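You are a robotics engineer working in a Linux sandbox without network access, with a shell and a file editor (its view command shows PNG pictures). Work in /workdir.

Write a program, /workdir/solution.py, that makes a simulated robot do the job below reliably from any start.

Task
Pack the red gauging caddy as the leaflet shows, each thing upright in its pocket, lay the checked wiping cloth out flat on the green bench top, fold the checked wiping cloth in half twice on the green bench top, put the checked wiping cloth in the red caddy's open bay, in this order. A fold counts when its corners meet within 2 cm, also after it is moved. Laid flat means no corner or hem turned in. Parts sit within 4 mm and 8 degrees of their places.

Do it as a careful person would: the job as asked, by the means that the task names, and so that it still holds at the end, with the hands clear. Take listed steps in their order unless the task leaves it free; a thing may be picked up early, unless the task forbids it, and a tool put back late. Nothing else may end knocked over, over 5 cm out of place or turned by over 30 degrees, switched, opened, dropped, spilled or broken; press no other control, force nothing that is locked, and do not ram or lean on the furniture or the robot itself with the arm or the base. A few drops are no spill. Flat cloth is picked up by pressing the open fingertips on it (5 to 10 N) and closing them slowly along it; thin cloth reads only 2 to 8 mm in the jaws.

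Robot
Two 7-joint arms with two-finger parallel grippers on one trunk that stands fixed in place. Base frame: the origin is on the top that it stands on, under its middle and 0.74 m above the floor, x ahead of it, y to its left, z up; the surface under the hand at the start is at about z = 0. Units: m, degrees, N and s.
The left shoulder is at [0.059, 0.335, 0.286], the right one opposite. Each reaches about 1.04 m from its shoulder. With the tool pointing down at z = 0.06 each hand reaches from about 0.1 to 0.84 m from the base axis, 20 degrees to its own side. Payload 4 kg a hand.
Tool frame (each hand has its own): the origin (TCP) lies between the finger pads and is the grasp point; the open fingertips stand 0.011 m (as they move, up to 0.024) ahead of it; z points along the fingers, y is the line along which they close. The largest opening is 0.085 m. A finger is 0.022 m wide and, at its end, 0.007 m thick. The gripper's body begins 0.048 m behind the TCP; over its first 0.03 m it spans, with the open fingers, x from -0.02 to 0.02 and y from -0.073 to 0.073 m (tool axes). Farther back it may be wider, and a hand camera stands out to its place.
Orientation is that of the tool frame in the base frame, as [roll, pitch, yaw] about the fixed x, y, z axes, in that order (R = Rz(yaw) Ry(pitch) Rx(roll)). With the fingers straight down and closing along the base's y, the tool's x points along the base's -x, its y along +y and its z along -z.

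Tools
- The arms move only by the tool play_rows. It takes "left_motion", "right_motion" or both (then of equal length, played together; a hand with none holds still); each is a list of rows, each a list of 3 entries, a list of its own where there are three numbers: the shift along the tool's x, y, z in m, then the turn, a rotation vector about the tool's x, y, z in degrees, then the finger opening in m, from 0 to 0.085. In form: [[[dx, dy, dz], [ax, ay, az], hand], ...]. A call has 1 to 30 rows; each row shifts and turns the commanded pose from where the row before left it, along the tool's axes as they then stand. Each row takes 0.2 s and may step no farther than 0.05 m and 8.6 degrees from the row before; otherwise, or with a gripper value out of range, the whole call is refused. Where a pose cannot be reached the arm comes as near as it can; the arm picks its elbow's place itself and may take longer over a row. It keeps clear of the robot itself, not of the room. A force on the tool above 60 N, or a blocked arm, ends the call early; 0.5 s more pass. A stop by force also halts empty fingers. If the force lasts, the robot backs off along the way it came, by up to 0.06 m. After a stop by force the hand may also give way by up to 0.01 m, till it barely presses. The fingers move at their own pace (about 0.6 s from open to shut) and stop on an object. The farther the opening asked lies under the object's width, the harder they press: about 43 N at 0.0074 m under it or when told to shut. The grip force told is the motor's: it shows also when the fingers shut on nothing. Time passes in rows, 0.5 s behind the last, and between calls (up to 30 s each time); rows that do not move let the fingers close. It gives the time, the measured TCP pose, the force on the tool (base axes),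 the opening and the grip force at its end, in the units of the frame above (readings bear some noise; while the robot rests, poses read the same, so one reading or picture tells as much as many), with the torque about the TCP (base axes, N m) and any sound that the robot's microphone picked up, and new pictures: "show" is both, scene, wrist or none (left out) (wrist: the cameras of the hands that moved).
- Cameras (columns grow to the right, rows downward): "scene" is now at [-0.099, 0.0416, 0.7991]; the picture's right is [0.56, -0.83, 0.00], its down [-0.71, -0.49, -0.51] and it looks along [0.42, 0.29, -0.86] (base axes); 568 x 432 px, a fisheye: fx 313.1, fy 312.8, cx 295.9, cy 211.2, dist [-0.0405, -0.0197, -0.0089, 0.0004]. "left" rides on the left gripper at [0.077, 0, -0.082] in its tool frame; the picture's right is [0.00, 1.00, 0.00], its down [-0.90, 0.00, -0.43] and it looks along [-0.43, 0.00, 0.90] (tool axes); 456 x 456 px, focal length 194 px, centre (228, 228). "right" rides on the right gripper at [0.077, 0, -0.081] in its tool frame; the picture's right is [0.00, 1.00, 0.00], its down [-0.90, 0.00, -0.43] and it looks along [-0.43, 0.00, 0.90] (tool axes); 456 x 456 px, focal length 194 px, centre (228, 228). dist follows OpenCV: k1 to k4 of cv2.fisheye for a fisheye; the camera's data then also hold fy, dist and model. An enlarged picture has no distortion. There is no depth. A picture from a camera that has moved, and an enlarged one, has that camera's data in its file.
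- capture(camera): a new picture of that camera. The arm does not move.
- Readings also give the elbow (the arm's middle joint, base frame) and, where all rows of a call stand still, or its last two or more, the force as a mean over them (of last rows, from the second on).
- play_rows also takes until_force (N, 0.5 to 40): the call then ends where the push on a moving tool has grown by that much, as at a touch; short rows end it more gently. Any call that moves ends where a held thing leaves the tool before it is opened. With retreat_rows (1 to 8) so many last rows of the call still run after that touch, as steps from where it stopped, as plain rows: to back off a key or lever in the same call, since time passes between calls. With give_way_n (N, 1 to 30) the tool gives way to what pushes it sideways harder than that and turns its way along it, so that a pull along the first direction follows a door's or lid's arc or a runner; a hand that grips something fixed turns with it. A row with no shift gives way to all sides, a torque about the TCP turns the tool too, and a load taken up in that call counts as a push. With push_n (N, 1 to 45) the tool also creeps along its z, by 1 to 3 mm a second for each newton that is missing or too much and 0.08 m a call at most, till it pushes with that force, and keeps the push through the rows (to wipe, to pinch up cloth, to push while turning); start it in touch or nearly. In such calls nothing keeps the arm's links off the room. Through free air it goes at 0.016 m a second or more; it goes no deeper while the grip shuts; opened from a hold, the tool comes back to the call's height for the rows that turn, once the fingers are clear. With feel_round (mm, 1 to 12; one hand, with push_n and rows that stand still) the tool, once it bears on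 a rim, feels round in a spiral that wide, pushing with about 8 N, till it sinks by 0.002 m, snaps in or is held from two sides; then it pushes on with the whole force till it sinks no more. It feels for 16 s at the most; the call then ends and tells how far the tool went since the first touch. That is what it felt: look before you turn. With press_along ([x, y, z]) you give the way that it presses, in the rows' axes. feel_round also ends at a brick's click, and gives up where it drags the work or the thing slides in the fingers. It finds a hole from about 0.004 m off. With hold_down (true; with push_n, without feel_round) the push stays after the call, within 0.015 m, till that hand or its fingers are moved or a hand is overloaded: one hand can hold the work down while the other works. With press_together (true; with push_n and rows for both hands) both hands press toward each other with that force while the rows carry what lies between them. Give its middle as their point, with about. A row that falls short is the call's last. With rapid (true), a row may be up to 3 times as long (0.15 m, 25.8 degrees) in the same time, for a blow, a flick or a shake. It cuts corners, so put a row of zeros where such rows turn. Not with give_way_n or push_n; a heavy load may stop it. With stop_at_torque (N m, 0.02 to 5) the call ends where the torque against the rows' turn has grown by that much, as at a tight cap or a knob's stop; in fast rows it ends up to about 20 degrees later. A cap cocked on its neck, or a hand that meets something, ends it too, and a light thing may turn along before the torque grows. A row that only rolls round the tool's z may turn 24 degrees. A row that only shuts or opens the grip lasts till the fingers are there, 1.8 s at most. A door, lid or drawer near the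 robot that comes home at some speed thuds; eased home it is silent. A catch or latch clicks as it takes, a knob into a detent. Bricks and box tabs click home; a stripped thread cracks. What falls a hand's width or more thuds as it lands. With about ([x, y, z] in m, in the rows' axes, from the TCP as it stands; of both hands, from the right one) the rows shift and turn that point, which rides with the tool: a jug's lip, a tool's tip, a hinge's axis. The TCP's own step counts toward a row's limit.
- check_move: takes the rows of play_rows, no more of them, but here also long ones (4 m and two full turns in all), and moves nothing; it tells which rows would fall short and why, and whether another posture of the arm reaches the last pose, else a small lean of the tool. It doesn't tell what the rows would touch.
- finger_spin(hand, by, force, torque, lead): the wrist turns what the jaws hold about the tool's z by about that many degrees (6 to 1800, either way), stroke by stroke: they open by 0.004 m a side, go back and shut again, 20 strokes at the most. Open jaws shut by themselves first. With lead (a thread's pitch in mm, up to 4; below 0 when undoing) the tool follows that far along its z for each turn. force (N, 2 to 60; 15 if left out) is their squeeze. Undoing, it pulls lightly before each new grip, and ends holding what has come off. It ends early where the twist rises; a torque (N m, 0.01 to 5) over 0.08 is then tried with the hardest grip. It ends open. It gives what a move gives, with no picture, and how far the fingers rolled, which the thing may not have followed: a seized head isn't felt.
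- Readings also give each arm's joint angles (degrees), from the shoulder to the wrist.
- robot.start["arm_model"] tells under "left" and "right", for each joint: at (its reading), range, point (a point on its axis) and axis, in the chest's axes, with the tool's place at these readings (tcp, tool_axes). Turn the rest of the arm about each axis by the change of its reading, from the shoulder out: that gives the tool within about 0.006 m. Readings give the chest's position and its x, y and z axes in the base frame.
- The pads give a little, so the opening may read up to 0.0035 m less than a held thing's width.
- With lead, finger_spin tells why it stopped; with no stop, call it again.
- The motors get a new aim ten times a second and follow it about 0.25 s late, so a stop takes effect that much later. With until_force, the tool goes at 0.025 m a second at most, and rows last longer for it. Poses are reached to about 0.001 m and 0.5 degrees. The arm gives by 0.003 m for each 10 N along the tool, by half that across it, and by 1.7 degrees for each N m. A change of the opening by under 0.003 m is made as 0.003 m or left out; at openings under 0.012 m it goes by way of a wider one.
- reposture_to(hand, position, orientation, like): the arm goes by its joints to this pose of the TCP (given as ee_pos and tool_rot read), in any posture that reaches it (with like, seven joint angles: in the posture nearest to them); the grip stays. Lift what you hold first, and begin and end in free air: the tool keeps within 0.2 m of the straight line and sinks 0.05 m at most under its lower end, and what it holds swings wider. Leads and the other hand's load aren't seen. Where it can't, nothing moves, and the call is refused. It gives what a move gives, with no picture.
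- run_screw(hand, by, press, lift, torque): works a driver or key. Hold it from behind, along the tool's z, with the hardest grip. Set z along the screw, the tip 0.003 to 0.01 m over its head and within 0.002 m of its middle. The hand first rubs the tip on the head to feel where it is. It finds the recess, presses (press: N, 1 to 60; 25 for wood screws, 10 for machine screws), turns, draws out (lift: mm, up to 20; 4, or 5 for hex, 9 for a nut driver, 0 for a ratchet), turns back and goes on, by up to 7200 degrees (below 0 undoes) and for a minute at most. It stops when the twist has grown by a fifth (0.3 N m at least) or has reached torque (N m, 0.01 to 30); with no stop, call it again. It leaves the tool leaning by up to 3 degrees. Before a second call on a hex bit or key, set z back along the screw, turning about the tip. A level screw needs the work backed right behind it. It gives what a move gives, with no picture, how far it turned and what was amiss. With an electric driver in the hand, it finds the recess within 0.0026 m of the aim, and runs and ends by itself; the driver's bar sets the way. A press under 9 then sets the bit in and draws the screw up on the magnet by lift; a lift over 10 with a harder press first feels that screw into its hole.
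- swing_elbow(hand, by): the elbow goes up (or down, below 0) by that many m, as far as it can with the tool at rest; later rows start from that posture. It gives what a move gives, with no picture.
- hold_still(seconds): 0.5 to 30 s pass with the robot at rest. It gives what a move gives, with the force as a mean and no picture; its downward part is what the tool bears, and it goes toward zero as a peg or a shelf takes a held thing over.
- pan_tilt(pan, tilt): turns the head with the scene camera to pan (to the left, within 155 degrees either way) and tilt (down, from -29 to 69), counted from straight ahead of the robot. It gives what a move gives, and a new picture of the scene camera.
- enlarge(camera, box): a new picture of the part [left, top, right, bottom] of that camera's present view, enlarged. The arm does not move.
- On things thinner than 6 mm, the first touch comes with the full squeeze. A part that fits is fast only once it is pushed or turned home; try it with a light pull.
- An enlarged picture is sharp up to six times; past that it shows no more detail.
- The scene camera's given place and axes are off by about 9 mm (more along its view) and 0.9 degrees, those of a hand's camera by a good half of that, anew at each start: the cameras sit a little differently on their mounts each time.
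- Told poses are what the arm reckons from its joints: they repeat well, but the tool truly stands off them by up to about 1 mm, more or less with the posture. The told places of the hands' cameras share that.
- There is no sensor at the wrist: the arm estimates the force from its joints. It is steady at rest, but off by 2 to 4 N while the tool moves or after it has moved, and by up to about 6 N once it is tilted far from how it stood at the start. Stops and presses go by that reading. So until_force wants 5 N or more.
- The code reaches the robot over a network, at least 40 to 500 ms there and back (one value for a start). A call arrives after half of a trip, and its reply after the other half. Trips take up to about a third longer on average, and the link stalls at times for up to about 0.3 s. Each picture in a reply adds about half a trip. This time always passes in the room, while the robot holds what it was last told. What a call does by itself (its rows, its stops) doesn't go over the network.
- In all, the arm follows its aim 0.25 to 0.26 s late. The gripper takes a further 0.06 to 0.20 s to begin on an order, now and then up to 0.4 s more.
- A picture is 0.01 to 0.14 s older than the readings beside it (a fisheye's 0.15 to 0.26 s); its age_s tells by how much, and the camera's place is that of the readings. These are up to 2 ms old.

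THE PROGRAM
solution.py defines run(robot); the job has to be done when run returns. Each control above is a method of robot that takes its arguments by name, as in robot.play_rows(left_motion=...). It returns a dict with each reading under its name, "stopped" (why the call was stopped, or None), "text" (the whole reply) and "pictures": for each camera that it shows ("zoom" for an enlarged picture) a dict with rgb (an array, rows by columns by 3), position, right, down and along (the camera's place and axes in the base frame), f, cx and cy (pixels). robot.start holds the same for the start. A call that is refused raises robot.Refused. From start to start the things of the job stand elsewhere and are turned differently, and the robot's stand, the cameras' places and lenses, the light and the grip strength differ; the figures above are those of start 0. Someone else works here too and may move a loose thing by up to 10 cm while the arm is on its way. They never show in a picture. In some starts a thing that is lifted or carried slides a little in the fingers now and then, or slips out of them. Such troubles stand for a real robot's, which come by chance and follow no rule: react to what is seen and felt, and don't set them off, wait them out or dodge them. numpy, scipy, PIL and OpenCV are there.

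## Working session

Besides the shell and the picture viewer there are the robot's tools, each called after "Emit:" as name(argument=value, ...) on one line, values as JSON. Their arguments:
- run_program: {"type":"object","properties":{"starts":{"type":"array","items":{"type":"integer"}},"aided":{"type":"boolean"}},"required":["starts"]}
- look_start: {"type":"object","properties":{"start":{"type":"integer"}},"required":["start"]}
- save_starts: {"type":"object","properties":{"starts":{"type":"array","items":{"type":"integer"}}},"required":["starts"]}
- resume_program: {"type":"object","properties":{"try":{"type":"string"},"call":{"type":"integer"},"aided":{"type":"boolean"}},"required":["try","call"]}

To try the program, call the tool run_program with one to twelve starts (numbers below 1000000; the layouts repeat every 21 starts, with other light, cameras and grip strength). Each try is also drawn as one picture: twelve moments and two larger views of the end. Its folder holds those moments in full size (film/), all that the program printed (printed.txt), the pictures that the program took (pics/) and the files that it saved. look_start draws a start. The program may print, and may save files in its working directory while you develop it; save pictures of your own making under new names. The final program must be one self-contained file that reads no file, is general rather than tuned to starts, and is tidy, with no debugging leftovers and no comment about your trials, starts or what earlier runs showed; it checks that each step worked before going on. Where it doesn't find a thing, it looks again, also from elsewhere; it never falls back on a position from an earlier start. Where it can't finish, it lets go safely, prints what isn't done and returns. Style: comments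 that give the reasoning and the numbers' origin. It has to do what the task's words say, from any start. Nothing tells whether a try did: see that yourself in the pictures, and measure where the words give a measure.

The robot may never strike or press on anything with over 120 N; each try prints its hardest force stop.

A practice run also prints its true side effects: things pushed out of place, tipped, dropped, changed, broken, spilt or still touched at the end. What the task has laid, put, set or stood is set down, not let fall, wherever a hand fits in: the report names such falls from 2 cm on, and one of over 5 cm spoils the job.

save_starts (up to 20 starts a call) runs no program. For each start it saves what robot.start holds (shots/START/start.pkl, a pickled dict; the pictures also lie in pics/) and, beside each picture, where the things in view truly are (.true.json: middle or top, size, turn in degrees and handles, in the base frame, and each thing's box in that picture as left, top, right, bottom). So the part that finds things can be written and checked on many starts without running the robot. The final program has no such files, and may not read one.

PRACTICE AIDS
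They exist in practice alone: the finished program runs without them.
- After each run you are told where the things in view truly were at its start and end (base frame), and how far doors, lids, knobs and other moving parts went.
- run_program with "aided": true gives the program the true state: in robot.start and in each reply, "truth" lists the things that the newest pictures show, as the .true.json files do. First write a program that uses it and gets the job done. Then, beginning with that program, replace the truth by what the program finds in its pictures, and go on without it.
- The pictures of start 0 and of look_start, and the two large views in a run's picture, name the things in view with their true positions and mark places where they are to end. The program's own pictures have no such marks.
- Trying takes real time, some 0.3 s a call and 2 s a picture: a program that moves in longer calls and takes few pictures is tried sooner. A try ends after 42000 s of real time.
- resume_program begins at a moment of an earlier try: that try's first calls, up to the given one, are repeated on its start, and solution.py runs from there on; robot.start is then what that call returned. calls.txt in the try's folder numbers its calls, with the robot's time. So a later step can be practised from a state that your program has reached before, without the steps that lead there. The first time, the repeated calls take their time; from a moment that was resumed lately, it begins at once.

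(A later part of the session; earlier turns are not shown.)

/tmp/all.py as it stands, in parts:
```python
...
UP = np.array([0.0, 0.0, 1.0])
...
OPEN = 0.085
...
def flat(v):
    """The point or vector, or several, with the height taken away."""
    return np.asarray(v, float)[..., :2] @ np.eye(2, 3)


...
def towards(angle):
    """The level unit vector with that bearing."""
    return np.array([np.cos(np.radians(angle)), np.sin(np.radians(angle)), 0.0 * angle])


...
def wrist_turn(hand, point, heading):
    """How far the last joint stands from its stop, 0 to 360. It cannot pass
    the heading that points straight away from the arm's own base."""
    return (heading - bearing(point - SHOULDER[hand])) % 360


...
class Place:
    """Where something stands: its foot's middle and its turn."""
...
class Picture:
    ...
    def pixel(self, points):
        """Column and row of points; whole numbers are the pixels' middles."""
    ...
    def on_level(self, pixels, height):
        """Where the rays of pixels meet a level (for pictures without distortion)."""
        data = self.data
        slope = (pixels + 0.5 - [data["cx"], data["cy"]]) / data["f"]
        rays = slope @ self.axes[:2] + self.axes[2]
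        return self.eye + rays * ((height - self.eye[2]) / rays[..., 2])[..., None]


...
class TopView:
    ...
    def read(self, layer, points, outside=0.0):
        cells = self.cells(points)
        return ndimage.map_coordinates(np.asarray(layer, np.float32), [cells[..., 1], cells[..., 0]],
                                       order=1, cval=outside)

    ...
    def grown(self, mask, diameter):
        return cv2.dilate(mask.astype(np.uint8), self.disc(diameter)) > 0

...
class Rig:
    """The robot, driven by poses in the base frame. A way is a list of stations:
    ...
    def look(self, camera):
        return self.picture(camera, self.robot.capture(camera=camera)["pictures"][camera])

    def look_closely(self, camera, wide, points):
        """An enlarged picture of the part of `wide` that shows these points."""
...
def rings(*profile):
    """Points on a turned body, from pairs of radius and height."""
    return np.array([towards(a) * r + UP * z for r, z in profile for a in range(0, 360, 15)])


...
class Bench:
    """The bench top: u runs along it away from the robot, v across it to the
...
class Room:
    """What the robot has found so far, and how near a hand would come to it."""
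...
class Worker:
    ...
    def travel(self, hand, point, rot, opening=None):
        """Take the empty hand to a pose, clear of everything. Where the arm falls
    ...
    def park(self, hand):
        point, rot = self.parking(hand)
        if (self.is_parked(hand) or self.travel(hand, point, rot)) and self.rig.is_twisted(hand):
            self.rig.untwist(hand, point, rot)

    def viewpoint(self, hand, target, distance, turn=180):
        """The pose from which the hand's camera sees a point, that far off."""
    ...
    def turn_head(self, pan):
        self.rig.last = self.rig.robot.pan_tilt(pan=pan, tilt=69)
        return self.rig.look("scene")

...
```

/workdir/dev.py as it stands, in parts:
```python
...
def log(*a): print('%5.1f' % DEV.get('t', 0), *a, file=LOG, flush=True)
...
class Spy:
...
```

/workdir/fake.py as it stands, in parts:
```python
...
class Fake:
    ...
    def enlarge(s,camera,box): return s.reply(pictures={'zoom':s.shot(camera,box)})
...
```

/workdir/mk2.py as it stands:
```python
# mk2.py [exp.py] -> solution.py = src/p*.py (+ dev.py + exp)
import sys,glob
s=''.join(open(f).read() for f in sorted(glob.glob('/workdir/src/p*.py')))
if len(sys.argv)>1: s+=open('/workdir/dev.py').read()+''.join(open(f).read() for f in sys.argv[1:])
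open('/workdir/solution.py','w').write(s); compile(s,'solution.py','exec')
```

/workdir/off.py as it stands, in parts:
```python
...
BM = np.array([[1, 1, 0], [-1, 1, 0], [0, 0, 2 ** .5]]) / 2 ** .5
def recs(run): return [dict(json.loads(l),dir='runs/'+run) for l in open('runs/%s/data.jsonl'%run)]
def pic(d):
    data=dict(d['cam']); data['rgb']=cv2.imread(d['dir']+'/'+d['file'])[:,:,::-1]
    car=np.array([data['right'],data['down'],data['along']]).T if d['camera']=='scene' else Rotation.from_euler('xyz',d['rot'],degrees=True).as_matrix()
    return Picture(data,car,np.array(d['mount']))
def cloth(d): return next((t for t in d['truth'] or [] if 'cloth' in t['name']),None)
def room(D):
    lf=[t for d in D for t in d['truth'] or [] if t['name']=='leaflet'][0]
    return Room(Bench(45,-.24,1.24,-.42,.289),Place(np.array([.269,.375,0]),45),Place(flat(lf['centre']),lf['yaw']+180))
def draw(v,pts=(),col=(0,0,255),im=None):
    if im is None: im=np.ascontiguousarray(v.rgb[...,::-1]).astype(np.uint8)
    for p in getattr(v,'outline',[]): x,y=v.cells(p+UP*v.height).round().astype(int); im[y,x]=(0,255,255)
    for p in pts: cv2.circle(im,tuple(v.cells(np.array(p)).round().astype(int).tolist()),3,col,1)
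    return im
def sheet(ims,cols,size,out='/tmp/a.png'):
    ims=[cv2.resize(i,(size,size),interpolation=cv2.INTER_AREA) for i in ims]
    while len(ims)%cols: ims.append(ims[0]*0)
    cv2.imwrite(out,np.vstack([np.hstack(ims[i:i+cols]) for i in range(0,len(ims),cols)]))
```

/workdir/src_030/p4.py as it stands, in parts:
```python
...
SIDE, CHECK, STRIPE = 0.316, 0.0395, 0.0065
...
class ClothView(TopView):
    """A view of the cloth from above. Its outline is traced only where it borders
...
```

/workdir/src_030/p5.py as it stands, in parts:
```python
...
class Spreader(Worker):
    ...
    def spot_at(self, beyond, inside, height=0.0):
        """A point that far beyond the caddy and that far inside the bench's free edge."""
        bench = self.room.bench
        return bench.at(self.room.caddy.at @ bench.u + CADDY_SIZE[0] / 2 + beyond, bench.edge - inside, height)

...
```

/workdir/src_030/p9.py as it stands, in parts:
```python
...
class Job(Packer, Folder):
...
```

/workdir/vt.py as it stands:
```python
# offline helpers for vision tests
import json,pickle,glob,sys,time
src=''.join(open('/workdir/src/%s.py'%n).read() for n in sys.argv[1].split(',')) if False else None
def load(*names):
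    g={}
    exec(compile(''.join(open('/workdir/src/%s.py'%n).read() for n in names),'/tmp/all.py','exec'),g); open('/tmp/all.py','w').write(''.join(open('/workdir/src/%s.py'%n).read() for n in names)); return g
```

```bash
cd /workdir; cat > t15.py <<'E'
# regression of ClothView on all 'see' pictures
from off import *
import re,os
globals().update(load('p0','p1','p2','p3','p4'))
def sees(pat):
    for run in sorted(glob.glob('runs/'+pat)):
        if not os.path.exists(run+'/data.jsonl'): continue
        L=open(run+'/log.txt').read(); D=None
        for m in re.finditer(r'see #(\d+) area ([\d.]+) mid (-?\d+),(-?\d+)',L):
            D=D or recs(run[5:]); d=[x for x in D if x['file']=='p%03d_leftZ.png'%int(m[1])]
            if d: yield run[5:],D,d[0],float(m[2]),np.array([int(m[3]),int(m[4]),0])@BM/1000
if __name__=='__main__':
    rows=[]
    for run,D,d,area,mid in sees(sys.argv[1]):
        try: R=room(D)
        except IndexError: continue
        v=ClothView(pic(d),mid,R); dist=ndimage.distance_transform_edt(v.mask)
        inner=(v.read(dist,v.outline+UP*.003)>4).mean() if v.area else 0
        b=v.rgb[v.top&~v.grown(v.mask,.01)]
        rows.append((run,d['file'],area,v.area/SIDE**2,len(v.outline),inner,np.median(b,0),(b[:,1]>249).mean(),(cloth(d) or {}).get('lies_open')))
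    for r in rows:
        if r[5]>.01 or abs(r[2]-r[3])>.03 or r[7]>.05 or r[3]>1.03: print('%s %s old %.2f new %.2f n %d inner %.2f'%r[:6],r[6],'clip %.2f'%r[7],r[8])
    print(len(rows))
E
python t15.py '0[23][08-9]_*'
```

```text
028_start43 p297_leftZ.png old 1.32 new 1.30 n 12057 inner 0.90 [229.  254.3 253.2] clip 0.90 0.69
028_start43 p323_leftZ.png old 1.56 new 1.67 n 4167 inner 0.57 [222.7 253.8 246.8] clip 0.76 0.71
028_start50 p348_leftZ.png old 1.35 new 1.34 n 11331 inner 0.85 [205.8 238.2 207.9] clip 0.27 0.7
028_start50 p354_leftZ.png old 1.42 new 1.40 n 14755 inner 0.86 [201.3 233.2 203.8] clip 0.16 0.71
028_start69 p209_leftZ.png old 0.96 new 0.96 n 1145 inner 0.07 [152.2 184.8 167.4] clip 0.00 0.98
028_start70 p229_leftZ.png old 0.68 new 0.68 n 10298 inner 0.89 [158.  198.2 186. ] clip 0.00 0.7
028_start70 p237_leftZ.png old 0.67 new 0.67 n 5980 inner 0.81 [151.  191.6 179.3] clip 0.00 0.69
028_start70 p265_leftZ.png old 0.92 new 0.92 n 26352 inner 0.95 [154.4 195.5 182.5] clip 0.00 0.97
028_start70 p279_leftZ.png old 0.94 new 0.94 n 2602 inner 0.62 [144.3 183.6 171. ] clip 0.00 0.99
028_start70 p287_leftZ.png old 0.95 new 0.95 n 26021 inner 0.95 [150.8 191.6 178.3] clip 0.00 1.0
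028_start70 p320_leftZ.png old 0.87 new 0.87 n 24534 inner 0.92 [157.  199.3 185.9] clip 0.01 0.94
028_start71 p247_leftZ.png old 0.68 new 0.68 n 1390 inner 0.28 [148.3 181.1 168.1] clip 0.00 0.69
028_start71 p266_leftZ.png old 0.88 new 0.88 n 7133 inner 0.85 [155.6 190.5 175.1] clip 0.00 0.9
028_start71 p272_leftZ.png old 0.96 new 0.96 n 6287 inner 0.84 [152.8 187.5 172.1] clip 0.00 0.97
028_start71 p280_leftZ.png old 0.97 new 0.97 n 1037 inner 0.04 [136.7 169.  155. ] clip 0.00 0.99
028_start71 p288_leftZ.png old 0.97 new 0.97 n 4568 inner 0.78 [148.2 181.4 166.8] clip 0.00 1.0
028_start71 p311_leftZ.png old 0.51 new 0.51 n 4873 inner 0.81 [159.9 195.  181.6] clip 0.00 0.53
028_start71 p319_leftZ.png old 0.46 new 0.46 n 2177 inner 0.71 [152.4 186.5 173.1] clip 0.00 0.51
028_start71 p329_leftZ.png old 0.26 new 0.26 n 2060 inner 0.70 [157.8 191.9 179.4] clip 0.00 0.26
028_start71 p337_leftZ.png old 0.20 new 0.20 n 908 inner 0.61 [154.9 188.1 175.6] clip 0.00 0.26
028_start73 p181_leftZ.png old 0.68 new 0.68 n 3851 inner 0.73 [161.5 196.2 181.5] clip 0.00 0.69
028_start73 p303_leftZ.png old 0.47 new 0.46 n 5490 inner 0.84 [162.1 197.1 182.1] clip 0.00 0.52
028_start74 p181_leftZ.png old 0.68 new 0.68 n 4817 inner 0.74 [187.  220.2 199.6] clip 0.26 0.69
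028_start74 p192_leftZ.png old 0.69 new 0.69 n 8466 inner 0.83 [190.  224.9 202.7] clip 0.32 0.69
028_start74 p203_leftZ.png old 0.70 new 0.70 n 1625 inner 0.29 [170.9 202.3 182.1] clip 0.03 0.69
028_start74 p214_leftZ.png old 0.70 new 0.70 n 6519 inner 0.79 [184.  217.8 196.2] clip 0.26 0.69
028_start74 p225_leftZ.png old 0.69 new 0.69 n 4748 inner 0.73 [181.1 214.2 193. ] clip 0.23 0.69
028_start74 p236_leftZ.png old 0.69 new 0.69 n 1080 inner 0.04 [165.6 195.9 176.4] clip 0.00 0.69
028_start74 p247_leftZ.png old 0.69 new 0.69 n 1538 inner 0.27 [170.8 202.1 182. ] clip 0.02 0.69
028_start74 p258_leftZ.png old 0.92 new 0.92 n 10677 inner 0.77 [192.9 229.6 205.7] clip 0.27 0.69
028_start74 p269_leftZ.png old 0.74 new 0.74 n 1514 inner 0.22 [163.1 193.  173.8] clip 0.00 0.69
028_start74 p280_leftZ.png old 0.68 new 0.68 n 5409 inner 0.77 [184. 217. 196.] clip 0.24 0.69
028_start74 p302_leftZ.png old 0.69 new 0.69 n 8634 inner 0.82 [189.5 224.  202.2] clip 0.29 0.69
028_start75 p261_leftZ.png old 0.88 new 0.88 n 1005 inner 0.01 [153.1 180.4 166.7] clip 0.00 0.89
028_start76 p182_leftZ.png old 0.69 new 0.69 n 3169 inner 0.66 [179.  211.8 207.5] clip 0.00 0.69
028_start76 p251_leftZ.png old 0.51 new 0.51 n 1417 inner 0.41 [174.9 208.  204. ] clip 0.00 0.52
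028_start76 p259_leftZ.png old 0.46 new 0.46 n 695 inner 0.12 [166.6 198.8 193.8] clip 0.00 0.51
028_start76 p269_leftZ.png old 0.26 new 0.26 n 1289 inner 0.53 [182.3 216.3 212.4] clip 0.00 0.28
028_start76 p277_leftZ.png old 0.21 new 0.21 n 781 inner 0.49 [178.1 212.  207.8] clip 0.00 0.26
028_start78 p211_leftZ.png old 0.68 new 0.68 n 2786 inner 0.60 [167.8 200.5 184.9] clip 0.00 0.69
028_start78 p252_leftZ.png old 0.97 new 0.97 n 2602 inner 0.59 [162.2 194.2 178.3] clip 0.00 1.0
029_start82 p210_leftZ.png old 0.94 new 0.94 n 1526 inner 0.31 [157.  189.  168.5] clip 0.00 0.96
029_start82 p218_leftZ.png old 0.97 new 0.97 n 1241 inner 0.17 [156.7 189.3 168.5] clip 0.00 1.0
029_start85 p231_leftZ.png old 0.80 new 0.80 n 2319 inner 0.55 [157.6 188.3 172.8] clip 0.00 0.81
029_start85 p237_leftZ.png old 0.88 new 0.88 n 1459 inner 0.31 [147.3 178.  162.1] clip 0.00 0.9
029_start85 p243_leftZ.png old 0.97 new 0.97 n 1701 inner 0.36 [150.2 181.8 166.1] clip 0.00 0.99
029_start85 p251_leftZ.png old 0.98 new 0.98 n 2404 inner 0.55 [149.8 182.1 166.6] clip 0.00 1.0
029_start85 p259_leftZ.png old 0.97 new 0.97 n 4696 inner 0.77 [151.8 183.8 167.2] clip 0.00 1.0
029_start85 p299_leftZ.png old 0.26 new 0.26 n 658 inner 0.22 [160.  191.4 177.1] clip 0.00 0.27
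029_start86 p311_leftZ.png old 0.27 new 0.27 n 544 inner 0.03 [161.7 192.7 185.1] clip 0.00 0.29
029_start91 p186_leftZ.png old 0.68 new 0.68 n 7247 inner 0.82 [197.6 231.1 208.1] clip 0.40 0.7
029_start91 p194_leftZ.png old 0.67 new 0.67 n 6035 inner 0.78 [184.7 219.5 197.5] clip 0.29 0.68
029_start91 p213_leftZ.png old 0.88 new 0.88 n 10599 inner 0.82 [194.9 231.6 208.4] clip 0.43 0.9
029_start91 p219_leftZ.png old 0.95 new 0.95 n 7447 inner 0.80 [182.3 218.5 196. ] clip 0.37 0.98
029_start91 p227_leftZ.png old 0.97 new 0.97 n 6289 inner 0.79 [178.9 216.6 194.8] clip 0.34 0.99
029_start91 p235_leftZ.png old 0.97 new 0.97 n 2839 inner 0.59 [167.1 199.8 178.4] clip 0.00 0.99
029_start91 p258_leftZ.png old 0.51 new 0.51 n 8457 inner 0.81 [208.9 245.6 221.8] clip 0.44 0.52
029_start91 p266_leftZ.png old 0.47 new 0.48 n 6186 inner 0.81 [198.4 233.  209.1] clip 0.33 0.53
029_start91 p276_leftZ.png old 0.26 new 0.26 n 4171 inner 0.75 [220.7 253.1 233.9] clip 0.67 0.27
029_start91 p284_leftZ.png old 0.22 new 0.22 n 2797 inner 0.73 [225.7 253.7 239.6] clip 0.76 0.27
029_start95 p195_leftZ.png old 0.67 new 0.67 n 17684 inner 0.91 [173.3 213.1 197.6] clip 0.05 0.69
029_start95 p219_leftZ.png old 0.87 new 0.87 n 14687 inner 0.91 [179.3 220.7 207.6] clip 0.00 0.89
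029_start95 p233_leftZ.png old 0.97 new 0.97 n 5366 inner 0.80 [147.3 183.8 168.8] clip 0.00 1.0
029_start95 p241_leftZ.png old 0.97 new 0.97 n 1051 inner 0.04 [138.9 173.1 159. ] clip 0.00 1.0
029_start95 p271_leftZ.png old 0.45 new 0.45 n 2955 inner 0.58 [159.8 197.9 182.8] clip 0.01 0.52
029_start95 p281_leftZ.png old 0.26 new 0.26 n 779 inner 0.35 [161.2 198.4 184.9] clip 0.00 0.27
029_start95 p289_leftZ.png old 0.22 new 0.22 n 2373 inner 0.70 [160.7 200.3 185.7] clip 0.00 0.28
030_start100 p383_leftZ.png old 0.68 new 0.68 n 4547 inner 0.74 [182.9 215.4 193. ] clip 0.18 0.69
030_start100 p391_leftZ.png old 0.68 new 0.68 n 4261 inner 0.71 [181.5 214.2 192. ] clip 0.16 0.69
030_start100 p410_leftZ.png old 0.88 new 0.88 n 6656 inner 0.76 [189.5 222.6 200.9] clip 0.38 0.9
030_start100 p416_leftZ.png old 0.96 new 0.96 n 2045 inner 0.48 [175.1 206.3 185.3] clip 0.00 0.98
030_start100 p424_leftZ.png old 0.97 new 0.97 n 10456 inner 0.83 [190.9 226.3 204.9] clip 0.39 1.0
030_start100 p432_leftZ.png old 0.97 new 0.97 n 13091 inner 0.85 [189.2 223.1 199.8] clip 0.34 1.0
030_start100 p459_leftZ.png old 0.51 new 0.51 n 4100 inner 0.71 [189.8 224.2 203.8] clip 0.33 0.52
030_start100 p467_leftZ.png old 0.48 new 0.48 n 4053 inner 0.76 [185.3 218.3 196.5] clip 0.16 0.53
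030_start101 p487_leftZ.png old 0.97 new 0.97 n 2349 inner 0.56 [146.4 181.5 170.1] clip 0.00 0.99
030_start89 p432_leftZ.png old 0.97 new 0.97 n 1112 inner 0.01 [146.3 175.5 156.8] clip 0.00 0.99
030_start90 p421_leftZ.png old 0.68 new 0.68 n 1940 inner 0.38 [182.4 214.4 190.8] clip 0.11 0.69
030_start90 p449_leftZ.png old 0.80 new 0.80 n 1147 inner 0.18 [173.8 204.6 181.9] clip 0.00 0.82
030_start90 p467_leftZ.png old 0.80 new 0.79 n 1621 inner 0.36 [180.6 213.1 189.4] clip 0.07 0.84
030_start90 p475_leftZ.png old 0.87 new 0.87 n 1394 inner 0.17 [173.9 204.5 181.9] clip 0.00 0.89
030_start90 p483_leftZ.png old 0.87 new 0.87 n 1720 inner 0.30 [177.9 209.6 186.7] clip 0.03 0.91
030_start90 p491_leftZ.png old 0.86 new 0.86 n 6261 inner 0.79 [188.1 220.6 196.2] clip 0.26 0.9
030_start90 p528_leftZ.png old 0.83 new 0.83 n 1072 inner 0.06 [171.8 201.9 179.5] clip 0.00 0.86
030_start93 p295_leftZ.png old 0.68 new 0.68 n 1113 inner 0.08 [154.1 186.7 169.7] clip 0.00 0.69
030_start93 p319_leftZ.png old 0.87 new 0.87 n 6222 inner 0.82 [169.4 205.1 188. ] clip 0.00 0.89
030_start93 p328_leftZ.png old 0.93 new 0.93 n 7685 inner 0.86 [152.3 186.  167.8] clip 0.00 0.97
030_start93 p336_leftZ.png old 0.94 new 0.94 n 9615 inner 0.90 [153.  187.2 168.5] clip 0.00 0.99
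030_start93 p344_leftZ.png old 0.96 new 0.96 n 4534 inner 0.77 [148.8 181.9 163.5] clip 0.00 1.0
030_start93 p371_leftZ.png old 0.51 new 0.51 n 6844 inner 0.86 [168.3 203.9 185.5] clip 0.00 0.52
030_start93 p379_leftZ.png old 0.48 new 0.48 n 8134 inner 0.88 [169.4 204.1 185.3] clip 0.00 0.53
030_start96 p184_leftZ.png old 0.48 new 0.48 n 824 inner 0.20 [167.2 198.6 181.3] clip 0.00 0.52
030_start98 p347_leftZ.png old 0.97 new 0.97 n 2128 inner 0.51 [146.2 179.  165.8] clip 0.00 0.99
030_start99 p136_leftZ.png old 0.68 new 0.68 n 2224 inner 0.46 [199.  229.6 208.6] clip 0.34 0.7
030_start99 p144_leftZ.png old 0.67 new 0.67 n 1196 inner 0.09 [188.4 218.4 197.4] clip 0.04 0.69
030_start99 p169_leftZ.png old 0.96 new 0.96 n 1058 inner 0.01 [177.9 207.  187.2] clip 0.00 0.98
030_start99 p177_leftZ.png old 0.97 new 0.97 n 1180 inner 0.08 [179.5 209.7 189.2] clip 0.02 0.99
030_start99 p238_leftZ.png old 0.22 new 0.22 n 650 inner 0.44 [201.3 234.4 212.3] clip 0.06 0.26
322
```

```bash
cd /workdir; cat > t16.py <<'E'
from off import *
globals().update(load('p0','p1','p2','p3','p4'))
ims=[];ims2=[]
for run,f in (('028_start43','p297'),('028_start43','p323'),('028_start50','p348'),('028_start50','p354'),('029_start91','p284'),('028_start74','p258')):
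    D=recs(run); d=[x for x in D if x['file']==f+'_leftZ.png'][0]; R=room(D); c=flat(cloth(d)['centre'])
    v=ClothView(pic(d),c,R); ims.append(np.ascontiguousarray(v.rgb[...,::-1]).astype(np.uint8))
    im=ims[-1].copy(); im[v.top]=im[v.top]*[.5,1,.5]; im[v.mask]=im[v.mask]*[1,.7,1]; ims2.append(draw(v,im=im))
sheet(ims[:3]+ims2[:3]+ims[3:]+ims2[3:],3,400)
E
python t16.py
```

```text
(no output)
```

View /tmp/a.png

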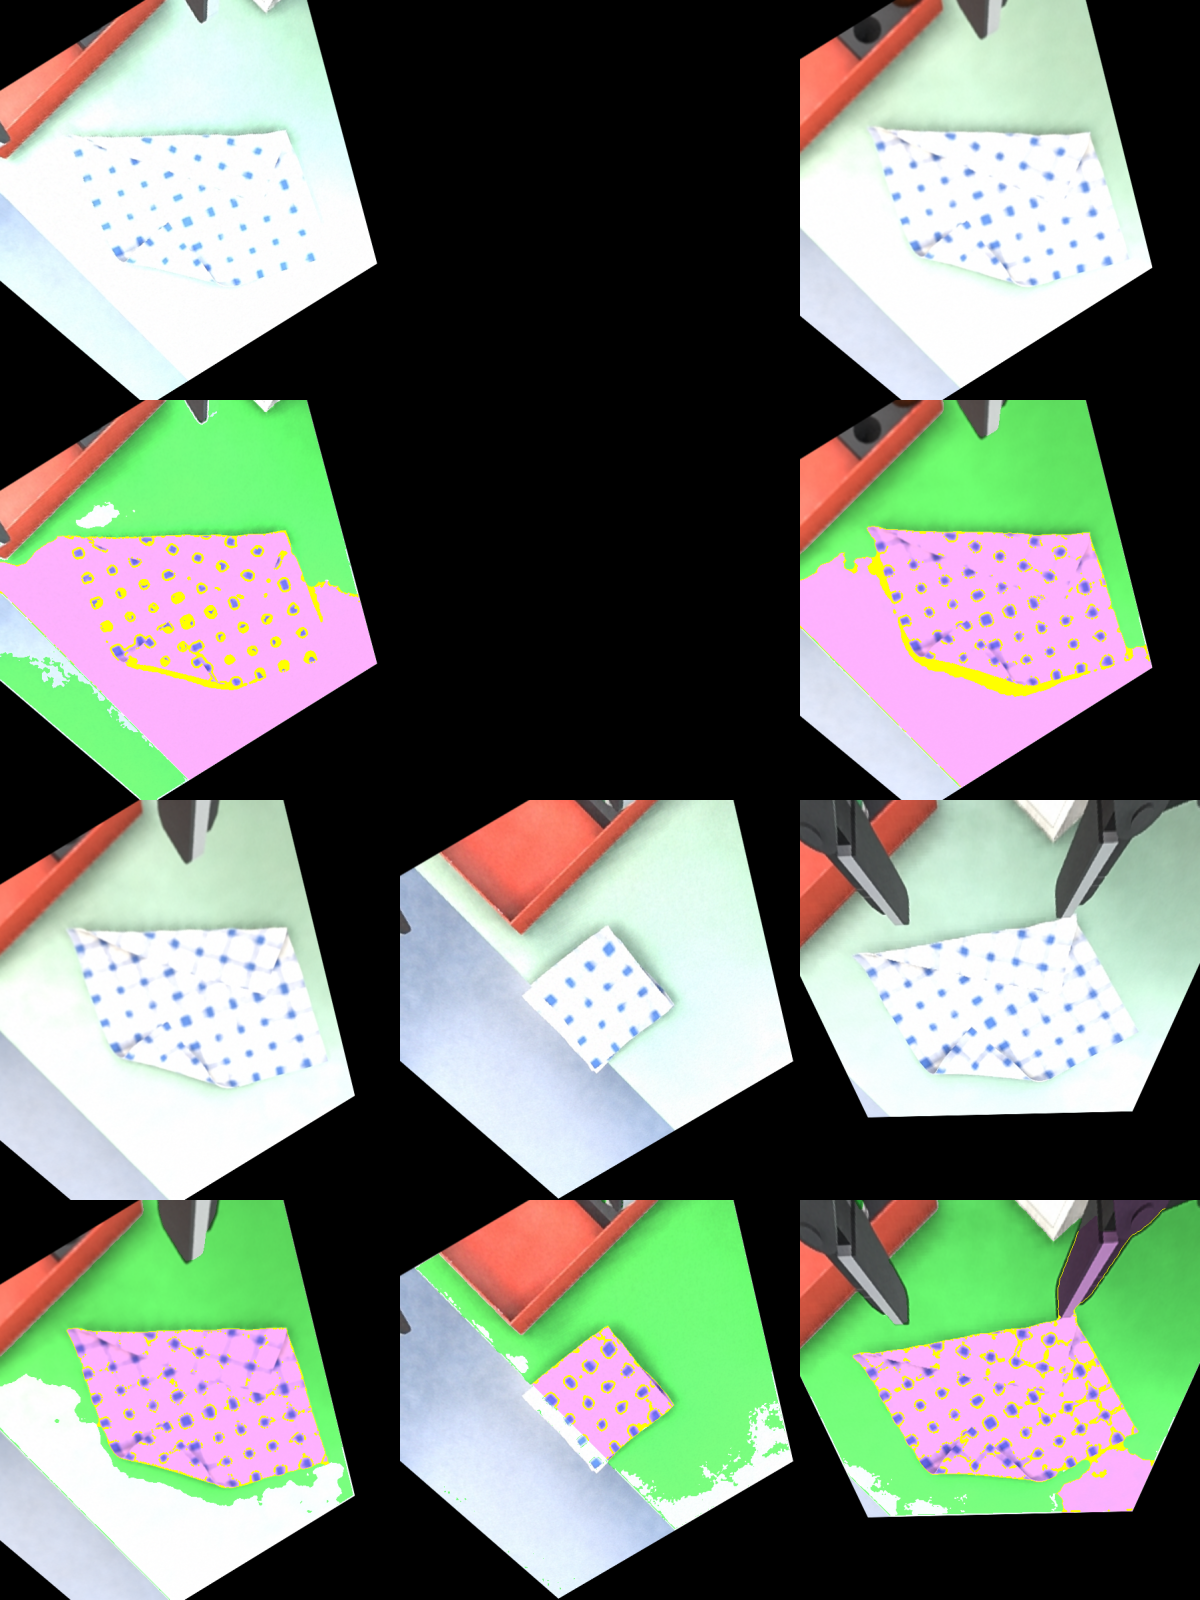

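```bash
cd /workdir; cat > t17.py <<'E'
from off import *
ims=[]
for run in ('028_start43','028_start50'):
    D=[d for d in recs(run) if d['camera']=='left']
    n=[i for i,d in enumerate(D) if d.get('tag')][0]
    print(run,[(d['file'][:4],d['file'][-5]=='Z',int(cv2.imread(d['dir']+'/'+d['file']).mean())) for d in D[:6]+D[n-4:]])
    for d in (D[0],D[n],D[n+1],D[-2]): ims.append(cv2.imread(d['dir']+'/'+d['file']))
    print(D[n]['cam'].keys())
sheet(ims,4,300)
E
python t17.py
```

```text
028_start43 [('p019', False, 172), ('p020', True, 191), ('p022', False, 183), ('p023', True, 202), ('p025', False, 177), ('p026', True, 192), ('p262', True, 230), ('p278', False, 171), ('p284', False, 190), ('p290', False, 168), ('p296', False, 197), ('p297', True, 241), ('p302', False, 199), ('p303', True, 247), ('p305', False, 196), ('p306', True, 245), ('p308', False, 192), ('p309', True, 238), ('p311', False, 199), ('p312', True, 245), ('p314', False, 203), ('p315', True, 251), ('p318', False, 181), ('p319', True, 219), ('p322', False, 176), ('p323', True, 224)]
dict_keys(['position', 'right', 'down', 'along', 'f', 'cx', 'cy', 'age_s'])
028_start50 [('p019', False, 136), ('p020', True, 155), ('p022', False, 136), ('p023', True, 159), ('p025', False, 135), ('p026', True, 172), ('p310', False, 129), ('p329', False, 144), ('p335', False, 155), ('p341', False, 136), ('p347', False, 167), ('p348', True, 229), ('p353', False, 157), ('p354', True, 228)]
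dict_keys(['position', 'right', 'down', 'along', 'f', 'cx', 'cy', 'age_s'])
```

View /tmp/a.png

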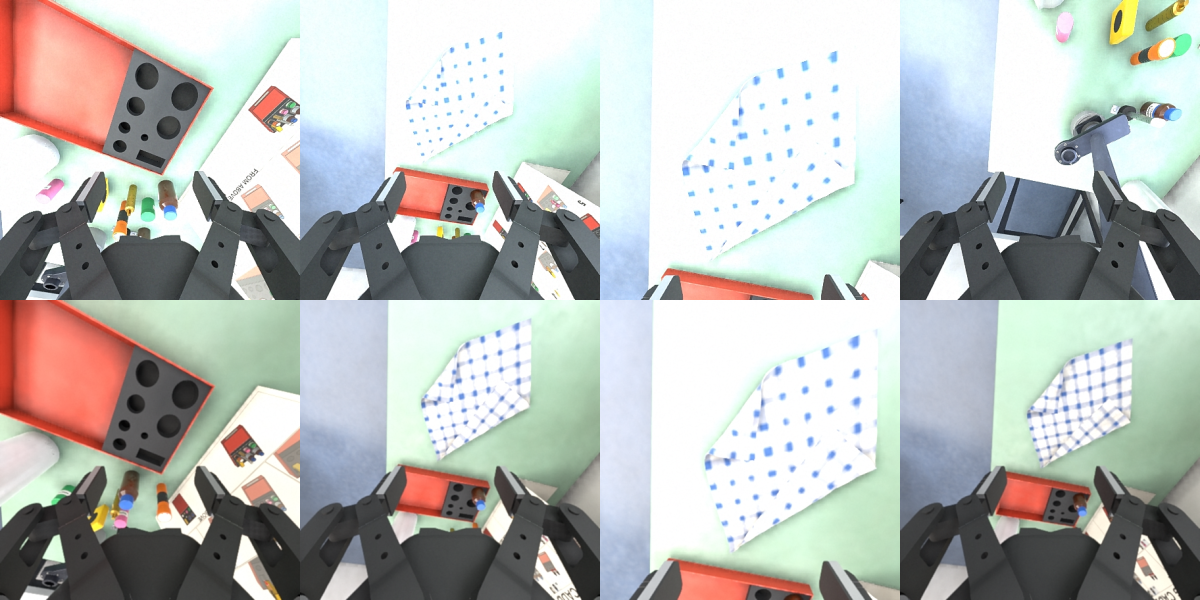

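```bash
cd /workdir; cat > t18.py <<'E'
from off import *
def region(w,z):
    P,Z=pic(w),pic(z); n=Z.rgb.shape[0]; px=np.array([[x,y] for x in np.linspace(5,n-6,40) for y in np.linspace(5,n-6,40)])
    q=P.pixel(Z.on_level(px,0.)); a=np.array([ndimage.map_coordinates(P.rgb[...,k],[q[:,1],q[:,0]],order=1) for k in range(3)]).T; b=Z.rgb[px[:,1].astype(int),px[:,0].astype(int)]
    ok=(a.max(1)<245)&(b.max(1)<245)&(a.min(1)>60); return np.median(b[ok]/a[ok]) if ok.sum()>20 else np.nan,(a[:,0]>250).mean(),(b[:,0]>250).mean(),P.rgb.mean()
for run in sys.argv[1:]:
    D=[d for d in recs(run) if d['camera']=='left']; out=[]
    for w,z in zip(D,D[1:]):
        if z['file'][-5]=='Z' and w['file'][-5]!='Z': out.append('%s%s %.2f(%d %.0f/%.0f)'%(z['file'][1:4],'*' if z.get('tag') else '',*[(r[0],r[3],r[1]*100,r[2]*100) for r in [region(w,z)]][0]))
    print(run,' '.join(out))
E
python t18.py 028_start43 028_start50 029_start91 030_start100 030_start97 028_start70
```

```text
028_start43 020 1.12(172 28/44) 023 1.25(183 15/55) 026 1.09(177 23/42) 034 1.26(175 4/38) 042 1.25(166 4/42) 050 1.02(184 2/2) 058 1.30(183 6/31) 064 1.21(186 0/5) 067 1.21(179 0/7) 070 1.32(178 0/25) 108 1.20(182 5/59) 145 1.19(190 4/58) 184 1.36(177 0/59) 223 1.28(179 2/51) 262 1.13(191 9/49) 297* 0.99(197 54/54) 303* 1.05(199 56/70) 306* 1.07(196 54/78) 309* 1.02(192 51/55) 312* 1.01(199 55/68) 315* nan(203 70/78) 319* 1.00(181 34/35) 323* 1.04(176 34/38)
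028_start50 020 1.17(136 14/20) 023 1.36(136 0/15) 026 1.43(135 8/27) 035 1.11(148 1/2) 348* 1.12(167 16/49) 354* 1.17(157 9/42)
029_start91 020 1.21(140 12/21) 023 1.28(164 14/21) 026 1.49(139 6/24) 035 1.28(132 0/0) 043 1.44(144 3/11) 049 1.29(154 0/2) 053 1.14(158 7/10) 061 1.46(138 11/20) 067 1.52(142 0/3) 092 1.06(156 3/5) 100 0.94(152 14/11) 106 1.38(145 1/27) 110 1.29(144 8/10) 118 1.46(146 16/35) 125 1.50(136 10/26) 129 0.98(150 1/1) 137 1.35(132 8/20) 143 1.39(131 11/33) 147 1.21(148 0/25) 155 1.28(132 9/28) 161 1.33(142 10/25) 165 1.11(160 3/5) 173 1.29(149 10/19) 179 1.40(153 21/34) 183* 0.93(177 14/10) 186* 1.03(169 10/11) 194* 0.98(170 11/11) 210* 1.04(167 10/11) 213* 1.06(169 15/20) 219* 0.99(170 16/17) 227* 0.99(168 15/15) 235* 0.90(173 18/12) 238* 0.94(197 42/35) 258* 1.09(167 9/13) 266* 1.01(171 12/11) 276* 1.24(157 4/22) 284* 1.18(166 4/13) 295* 1.08(152 11/15)
030_start100 020 1.26(127 0/15) 023 1.16(146 0/9) 026 1.21(131 0/12) 035 1.12(135 0/0) 043 1.19(137 0/4) 049 1.24(137 0/2) 053 1.32(132 0/2) 061 1.18(117 3/10) 067 1.15(133 0/1) 076 1.27(119 3/9) 102 1.06(136 5/6) 105 1.00(138 6/7) 149 1.11(116 0/0) 157 1.10(132 0/3) 163 1.25(120 0/0) 167 1.05(126 8/9) 175 1.29(122 0/16) 181 1.30(118 3/12) 185 1.11(132 1/1) 211 1.13(126 2/3) 214 1.09(135 0/1) 234 1.04(139 0/0) 237 1.16(124 0/0) 255 1.15(128 0/1) 258 1.11(119 0/1) 278 1.06(125 0/1) 281 1.01(130 1/1) 299 1.20(123 0/1) 302 1.08(135 0/1) 383* 1.11(151 4/13) 391* 1.11(150 3/13) 407* 1.08(159 9/14) 410* 1.14(151 4/18) 416* 1.07(150 5/13) 424* 1.19(148 4/20) 432* 1.09(163 16/21) 435* 0.88(186 35/7) 441* 1.08(190 7/11) 459* 1.18(143 1/11) 467* 1.09(153 5/10)
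030_start97 020 1.20(85 0/0) 023 1.24(89 0/0) 026 1.19(85 0/0) 034 1.16(79 0/0) 042 1.20(91 0/0) 048 1.13(94 0/0) 052 1.22(86 0/0) 060 1.15(94 0/0) 066 1.26(81 0/0) 089 1.16(93 0/0) 092 1.17(98 0/0) 119 1.07(95 0/0) 127 1.28(88 0/0) 133 1.25(89 0/0) 137 1.16(93 0/0) 145 1.23(85 0/0) 151 1.22(86 0/0) 155 1.09(95 0/0) 177 1.08(92 0/0) 180 1.10(93 0/0) 229 1.02(99 0/0) 232 1.13(91 0/0) 249 1.03(99 0/0) 264 1.12(86 0/0) 267 1.24(88 0/0) 286 0.98(101 0/0) 289 0.99(95 0/0) 294 1.18(90 0/0) 302 1.24(76 0/0) 308 1.27(75 0/0) 313 1.30(82 0/1) 321 1.17(82 0/0) 327 1.17(80 0/0) 332 1.10(103 0/0) 391 1.20(84 0/0) 399 1.11(93 0/0) 405 1.18(92 0/0) 409* 1.11(100 0/0) 417* 1.00(107 0/0) 433* 1.10(103 0/0) 439* 1.10(103 0/0) 447* 1.05(117 0/0) 450* 1.01(125 0/0) 456* 1.26(120 0/0) 474* 1.21(97 0/0) 482* 1.29(99 0/0) 490* 1.09(109 0/0) 500* 1.11(94 0/0) 508* 1.18(99 0/0) 519* 1.25(89 0/0)
028_start70 020 1.20(110 0/0) 023 1.33(120 0/0) 026 1.16(118 0/0) 034 1.13(116 0/0) 042 1.23(123 0/0) 048 1.34(119 0/0) 052 1.19(121 0/0) 060 1.22(116 0/0) 066 1.06(132 0/0) 090 1.26(110 0/3) 098 1.19(113 0/0) 104 1.28(108 0/0) 108 1.05(132 0/0) 129 1.14(117 0/0) 155 1.12(125 0/9) 163 1.32(106 0/0) 169 1.30(112 0/11) 173 1.14(104 0/0) 181 1.10(113 0/0) 187 1.17(109 0/0) 191 1.01(120 0/0) 199 1.16(117 0/1) 205 1.24(113 1/6) 209 1.10(119 0/0) 217 1.24(122 1/5) 223 1.05(133 12/16) 226* 1.12(136 0/0) 229* 1.09(137 0/0) 237* 1.06(136 0/0) 253* 1.18(131 0/1) 256* 0.98(136 0/0) 262* 1.09(142 0/5) 265* 1.27(119 0/1) 271* 0.99(137 0/0) 279* 1.01(141 0/0) 287* 1.07(141 0/0) 290* 0.95(154 0/0) 320* 1.06(144 0/2)
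```

```bash
cd /workdir; cat > e19.py <<'E'
def run(robot):
    rig = DEV['rig'] = Rig(Spy(robot)); w = Job(rig)
    lf = [t for t in robot.start['truth'] if t['name'] == 'leaflet'][0]
    w.room = Room(Bench(45, -.24, 1.24, -.42, .289), Place(np.array([.269, .375, 0]), 45), Place(flat(lf['centre']), lf['yaw'] + 180))
    c = w.spot_at(.234, .19)
    def zoom(*box): rig.robot.enlarge(camera='left', box=list(box))
    try:
        for k, (turn, dist, op) in enumerate(((0, .4, OPEN), (0, .4, 0), (0, .28, OPEN), (0, .55, OPEN), (-90, .4, OPEN), (90, .4, OPEN))):
            DEV['tag'] = 'v%d' % k; heading = 45 + 195 + turn
            w.travel('left', *w.viewpoint('left', c + towards(heading) * .043, dist, wrist_turn('left', c, heading)), op)
            rig.look('left'); zoom(110, 0, 370, 260)
            if k == 0:
                rig.look('left'); zoom(110, 0, 370, 260); zoom(110, 0, 370, 260); rig.look('left')
                for b in ((0, 0, 456, 456), (160, 60, 300, 200), (200, 100, 260, 160), (130, 20, 230, 120), (100, 150, 400, 450), (0, 0, 300, 300), (156, 0, 456, 300), (50, 60, 430, 220)): zoom(*b)
        w.park('left'); DEV['tag'] = 'scene'; wide = w.turn_head(45); rig.look_closely('scene', wide, c + rings((.25, 0)))
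    except Exception: log(traceback.format_exc())
E
python mk2.py devc.py e19.py
```

```text
(no output)
```

Emit:
run_program(starts=[43,50], aided=true)

```text
start 43: the program ran to its end; ended at 28 s after 34 calls; force stops 0; side effects: none; picture: runs/032_start43/film.png
truly, at the start (base frame, m): dip bottle middle [0.311, 0.118, 0.048], turned -59.0 degrees; dip bottle middle [0.179, -0.044, 0.048], turned -111.0 degrees; dip tape middle [0.153, 0.183, 0.032], turned 154.0 degrees; water paste tub middle [0.243, 0.081, 0.026], turned 42.0 degrees; fuel paste tub middle [0.04, 0.237, 0.029], turned -153.0 degrees; dip weight middle [0.225, 0.148, 0.044], turned -175.0 degrees; safety torch middle [0.179, 0.099, 0.048], turned 155.0 degrees; cased thermometer middle [0.117, -0.018, 0.072], turned -135.0 degrees; checked wiping cloth middle [0.512, 0.63, 0.004], its own corners [[0.464, 0.663, 0.002], [0.312, 0.537, 0.014], [0.604, 0.635, 0.002], [0.711, 0.711, 0.001]], 69% lying open; green bench top top [0.403, 0.304, 0.0], turned -135.0 degrees; red caddy's open bay top [0.218, 0.425, 0.004], turned -135.0 degrees; leaflet middle [0.533, 0.13, 0.133], turned -134.0 degrees; gauging caddy middle [0.269, 0.375, 0.019], turned -135.0 degrees
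truly, at the end (base frame, m): dip bottle middle [0.311, 0.118, 0.048], turned -59.0 degrees; dip bottle middle [0.179, -0.044, 0.048], turned -111.0 degrees; dip tape middle [0.153, 0.183, 0.032], turned 154.0 degrees; water paste tub middle [0.243, 0.081, 0.026], turned 42.0 degrees; fuel paste tub middle [0.04, 0.237, 0.029], turned -153.0 degrees; dip weight middle [0.225, 0.148, 0.044], turned -175.0 degrees; safety torch middle [0.179, 0.099, 0.048], turned 155.0 degrees; cased thermometer middle [0.117, -0.018, 0.072], turned -135.0 degrees; checked wiping cloth middle [0.512, 0.63, 0.004], its own corners [[0.464, 0.663, 0.002], [0.312, 0.537, 0.014], [0.604, 0.635, 0.002], [0.711, 0.711, 0.001]], 69% lying open; green bench top top [0.403, 0.304, 0.0], turned -135.0 degrees; red caddy's open bay top [0.218, 0.425, 0.004], turned -135.0 degrees; leaflet middle [0.533, 0.13, 0.133], turned -134.0 degrees; gauging caddy middle [0.269, 0.375, 0.019], turned -135.0 degrees

start 50: the program ran to its end; ended at 33 s after 34 calls; force stops 0; side effects: none; picture: runs/032_start50/film.png
truly, at the start (base frame, m): dip bottle middle [0.221, -0.088, 0.048], turned 107.0 degrees; dip bottle middle [0.236, 0.177, 0.048], turned -45.0 degrees; dip tape middle [0.093, 0.098, 0.032], turned -76.0 degrees; water paste tub middle [0.053, 0.197, 0.026], turned 164.0 degrees; fuel paste tub middle [0.167, 0.083, 0.029], turned 156.0 degrees; dip weight middle [0.187, 0.143, 0.044], turned -135.0 degrees; safety torch middle [0.299, 0.118, 0.048], turned 141.0 degrees; cased thermometer middle [0.117, -0.018, 0.072], turned -135.0 degrees; checked wiping cloth middle [0.547, 0.611, 0.004], its own corners [[0.497, 0.641, 0.002], [0.351, 0.508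, 0.014], [0.639, 0.62, 0.002], [0.742, 0.7, 0.001]], 70% lying open; green bench top top [0.403, 0.304, 0.0], turned -135.0 degrees; red caddy's open bay top [0.218, 0.425, 0.004], turned -135.0 degrees; leaflet middle [0.462, 0.079, 0.133], turned -138.0 degrees; gauging caddy middle [0.269, 0.375, 0.019], turned -135.0 degrees
truly, at the end (base frame, m): dip bottle middle [0.221, -0.088, 0.048], turned 107.0 degrees; dip bottle middle [0.236, 0.177, 0.048], turned -45.0 degrees; dip tape middle [0.093, 0.098, 0.032], turned -76.0 degrees; water paste tub middle [0.053, 0.197, 0.026], turned 164.0 degrees; fuel paste tub middle [0.167, 0.083, 0.029], turned 156.0 degrees; dip weight middle [0.187, 0.143, 0.044], turned -135.0 degrees; safety torch middle [0.299, 0.118, 0.048], turned 141.0 degrees; cased thermometer middle [0.117, -0.018, 0.072], turned -135.0 degrees; checked wiping cloth middle [0.547, 0.611, 0.004], its own corners [[0.497, 0.641, 0.002], [0.351, 0.508, 0.014], [0.639, 0.62, 0.002], [0.742, 0.7, 0.001]], 70% lying open; green bench top top [0.403, 0.304, 0.0], turned -135.0 degrees; red caddy's open bay top [0.218, 0.425, 0.004], turned -135.0 degrees; leaflet middle [0.462, 0.079, 0.133], turned -138.0 degrees; gauging caddy middle [0.269, 0.375, 0.019], turned -135.0 degrees
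```

```bash
cd /workdir; cat > t19.py <<'E'
from off import *
ims=[]
for run in ('032_start43','032_start50'):
    D=recs(run); P0=pic(D[0]); print(run)
    for d in D:
        Z=pic(d); n=Z.rgb.shape[0]
        if d['camera']=='left':
            px=np.array([[x,y] for x in np.linspace(5,n-6,60) for y in np.linspace(5,n-6,60)])
            q=P0.pixel(Z.on_level(px,0.)); a=np.array([ndimage.map_coordinates(P0.rgb[...,k],[q[:,1],q[:,0]],order=1) for k in range(3)]).T; b=Z.rgb[px[:,1].astype(int),px[:,0].astype(int)]
            ok=(a[:,0]<245)&(b[:,0]<245)&(a[:,0]>100)&(b[:,0]>100); print(' ',d['file'],d['tag'],n,'f %.0f'%d['cam']['f'],'mean %.0f'%Z.rgb.mean(),'ratio',np.percentile(b[ok,0]/a[ok,0],(20,50,80)).round(2).tolist() if ok.sum()>20 else '','clip %.2f'%(b[:,0]>250).mean())
        if run[-2:]=='43' and not (d['file'][-5]=='Z' and d['tag'] in('v1','v2','v3','v4','v5')) : ims.append(cv2.imread(d['dir']+'/'+d['file']))
sheet(ims,6,220)
E
python t19.py
```

```text
032_start43
  p002_left.png v0 456 f 194 mean 189 ratio [0.99, 1.0, 1.01] clip 0.24
  p003_leftZ.png v0 456 f 341 mean 228 ratio [0.84, 0.86, 0.88] clip 0.16
  p004_left.png v0 456 f 194 mean 181 ratio [0.92, 0.94, 0.95] clip 0.15
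  p005_leftZ.png v0 456 f 341 mean 236 ratio [0.9, 0.92, 0.94] clip 0.21
  p006_leftZ.png v0 456 f 341 mean 218 ratio [0.77, 0.79, 0.81] clip 0.13
  p007_left.png v0 456 f 194 mean 185 ratio [0.95, 0.97, 0.98] clip 0.21
  p008_leftZ.png v0 456 f 194 mean 181 ratio [0.92, 0.94, 0.96] clip 0.14
  p009_leftZ.png v0 456 f 633 mean 248 ratio [0.96, 1.01, 1.05] clip 0.77
  p010_leftZ.png v0 456 f 1478 mean 245 ratio [0.95, 0.99, 1.06] clip 0.74
  p011_leftZ.png v0 456 f 887 mean 250 ratio [0.91, 0.94, 0.98] clip 0.55
  p012_leftZ.png v0 456 f 296 mean 156 ratio [0.88, 0.91, 0.93] clip 0.14
  p013_leftZ.png v0 456 f 296 mean 216 ratio [0.89, 0.91, 0.93] clip 0.14
  p014_leftZ.png v0 456 f 296 mean 213 ratio [0.86, 0.88, 0.9] clip 0.17
  p015_leftZ.png v0 456 f 233 mean 194 ratio [0.87, 0.89, 0.91] clip 0.12
  p017_left.png v1 456 f 194 mean 188 ratio [0.98, 1.0, 1.01] clip 0.23
  p018_leftZ.png v1 456 f 341 mean 234 ratio [0.88, 0.9, 0.92] clip 0.19
  p020_left.png v2 456 f 194 mean 194 ratio [0.99, 1.02, 1.05] clip 0.31
  p021_leftZ.png v2 456 f 341 mean 242 ratio [0.9, 0.93, 0.98] clip 0.53
  p023_left.png v3 456 f 194 mean 194 ratio [1.01, 1.05, 1.11] clip 0.23
  p024_leftZ.png v3 456 f 341 mean 219 ratio [0.82, 0.85, 0.87] clip 0.09
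  p026_left.png v4 456 f 194 mean 190 ratio [1.02, 1.06, 1.09] clip 0.30
  p027_leftZ.png v4 456 f 341 mean 231 ratio [0.94, 0.97, 1.0] clip 0.33
  p029_left.png v5 456 f 194 mean 181 ratio [0.95, 0.99, 1.03] clip 0.36
  p030_leftZ.png v5 456 f 341 mean 234 ratio [0.86, 0.89, 0.93] clip 0.22
032_start50
  p002_left.png v0 456 f 194 mean 156 ratio [1.0, 1.0, 1.01] clip 0.05
  p003_leftZ.png v0 456 f 341 mean 198 ratio [0.9, 0.91, 0.92] clip 0.08
  p004_left.png v0 456 f 194 mean 166 ratio [1.07, 1.08, 1.09] clip 0.08
  p005_leftZ.png v0 456 f 341 mean 198 ratio [0.9, 0.91, 0.92] clip 0.08
  p006_leftZ.png v0 456 f 341 mean 196 ratio [0.89, 0.9, 0.91] clip 0.06
  p007_left.png v0 456 f 194 mean 148 ratio [0.94, 0.95, 0.96] clip 0.03
  p008_leftZ.png v0 456 f 194 mean 136 ratio [0.86, 0.87, 0.88] clip 0.01
  p009_leftZ.png v0 456 f 633 mean 208 ratio [0.87, 0.89, 0.9] clip 0.15
  p010_leftZ.png v0 456 f 1478 mean 217 ratio [0.9, 0.93, 0.97] clip 0.27
  p011_leftZ.png v0 456 f 887 mean 214 ratio [0.91, 0.91, 0.92] clip 0.01
  p012_leftZ.png v0 456 f 296 mean 123 ratio [0.91, 0.93, 0.94] clip 0.03
  p013_leftZ.png v0 456 f 296 mean 179 ratio [0.89, 0.9, 0.91] clip 0.04
  p014_leftZ.png v0 456 f 296 mean 183 ratio [0.92, 0.93, 0.95] clip 0.08
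  p015_leftZ.png v0 456 f 233 mean 155 ratio [0.88, 0.89, 0.9] clip 0.03
  p017_left.png v1 456 f 194 mean 161 ratio [1.04, 1.05, 1.06] clip 0.07
  p018_leftZ.png v1 456 f 341 mean 187 ratio [0.85, 0.86, 0.88] clip 0.02
  p020_left.png v2 456 f 194 mean 158 ratio [0.96, 0.99, 1.01] clip 0.09
  p021_leftZ.png v2 456 f 341 mean 198 ratio [0.85, 0.88, 0.9] clip 0.05
  p023_left.png v3 456 f 194 mean 164 ratio [1.03, 1.06, 1.1] clip 0.04
  p024_leftZ.png v3 456 f 341 mean 165 ratio [0.77, 0.79, 0.81] clip 0.00
  p026_left.png v4 456 f 194 mean 156 ratio [0.97, 1.01, 1.06] clip 0.06
  p027_leftZ.png v4 456 f 341 mean 180 ratio [0.84, 0.87, 0.92] clip 0.01
  p029_left.png v5 456 f 194 mean 152 ratio [0.96, 0.99, 1.03] clip 0.06
  p030_leftZ.png v5 456 f 341 mean 213 ratio [0.95, 0.98, 1.02] clip 0.10
```

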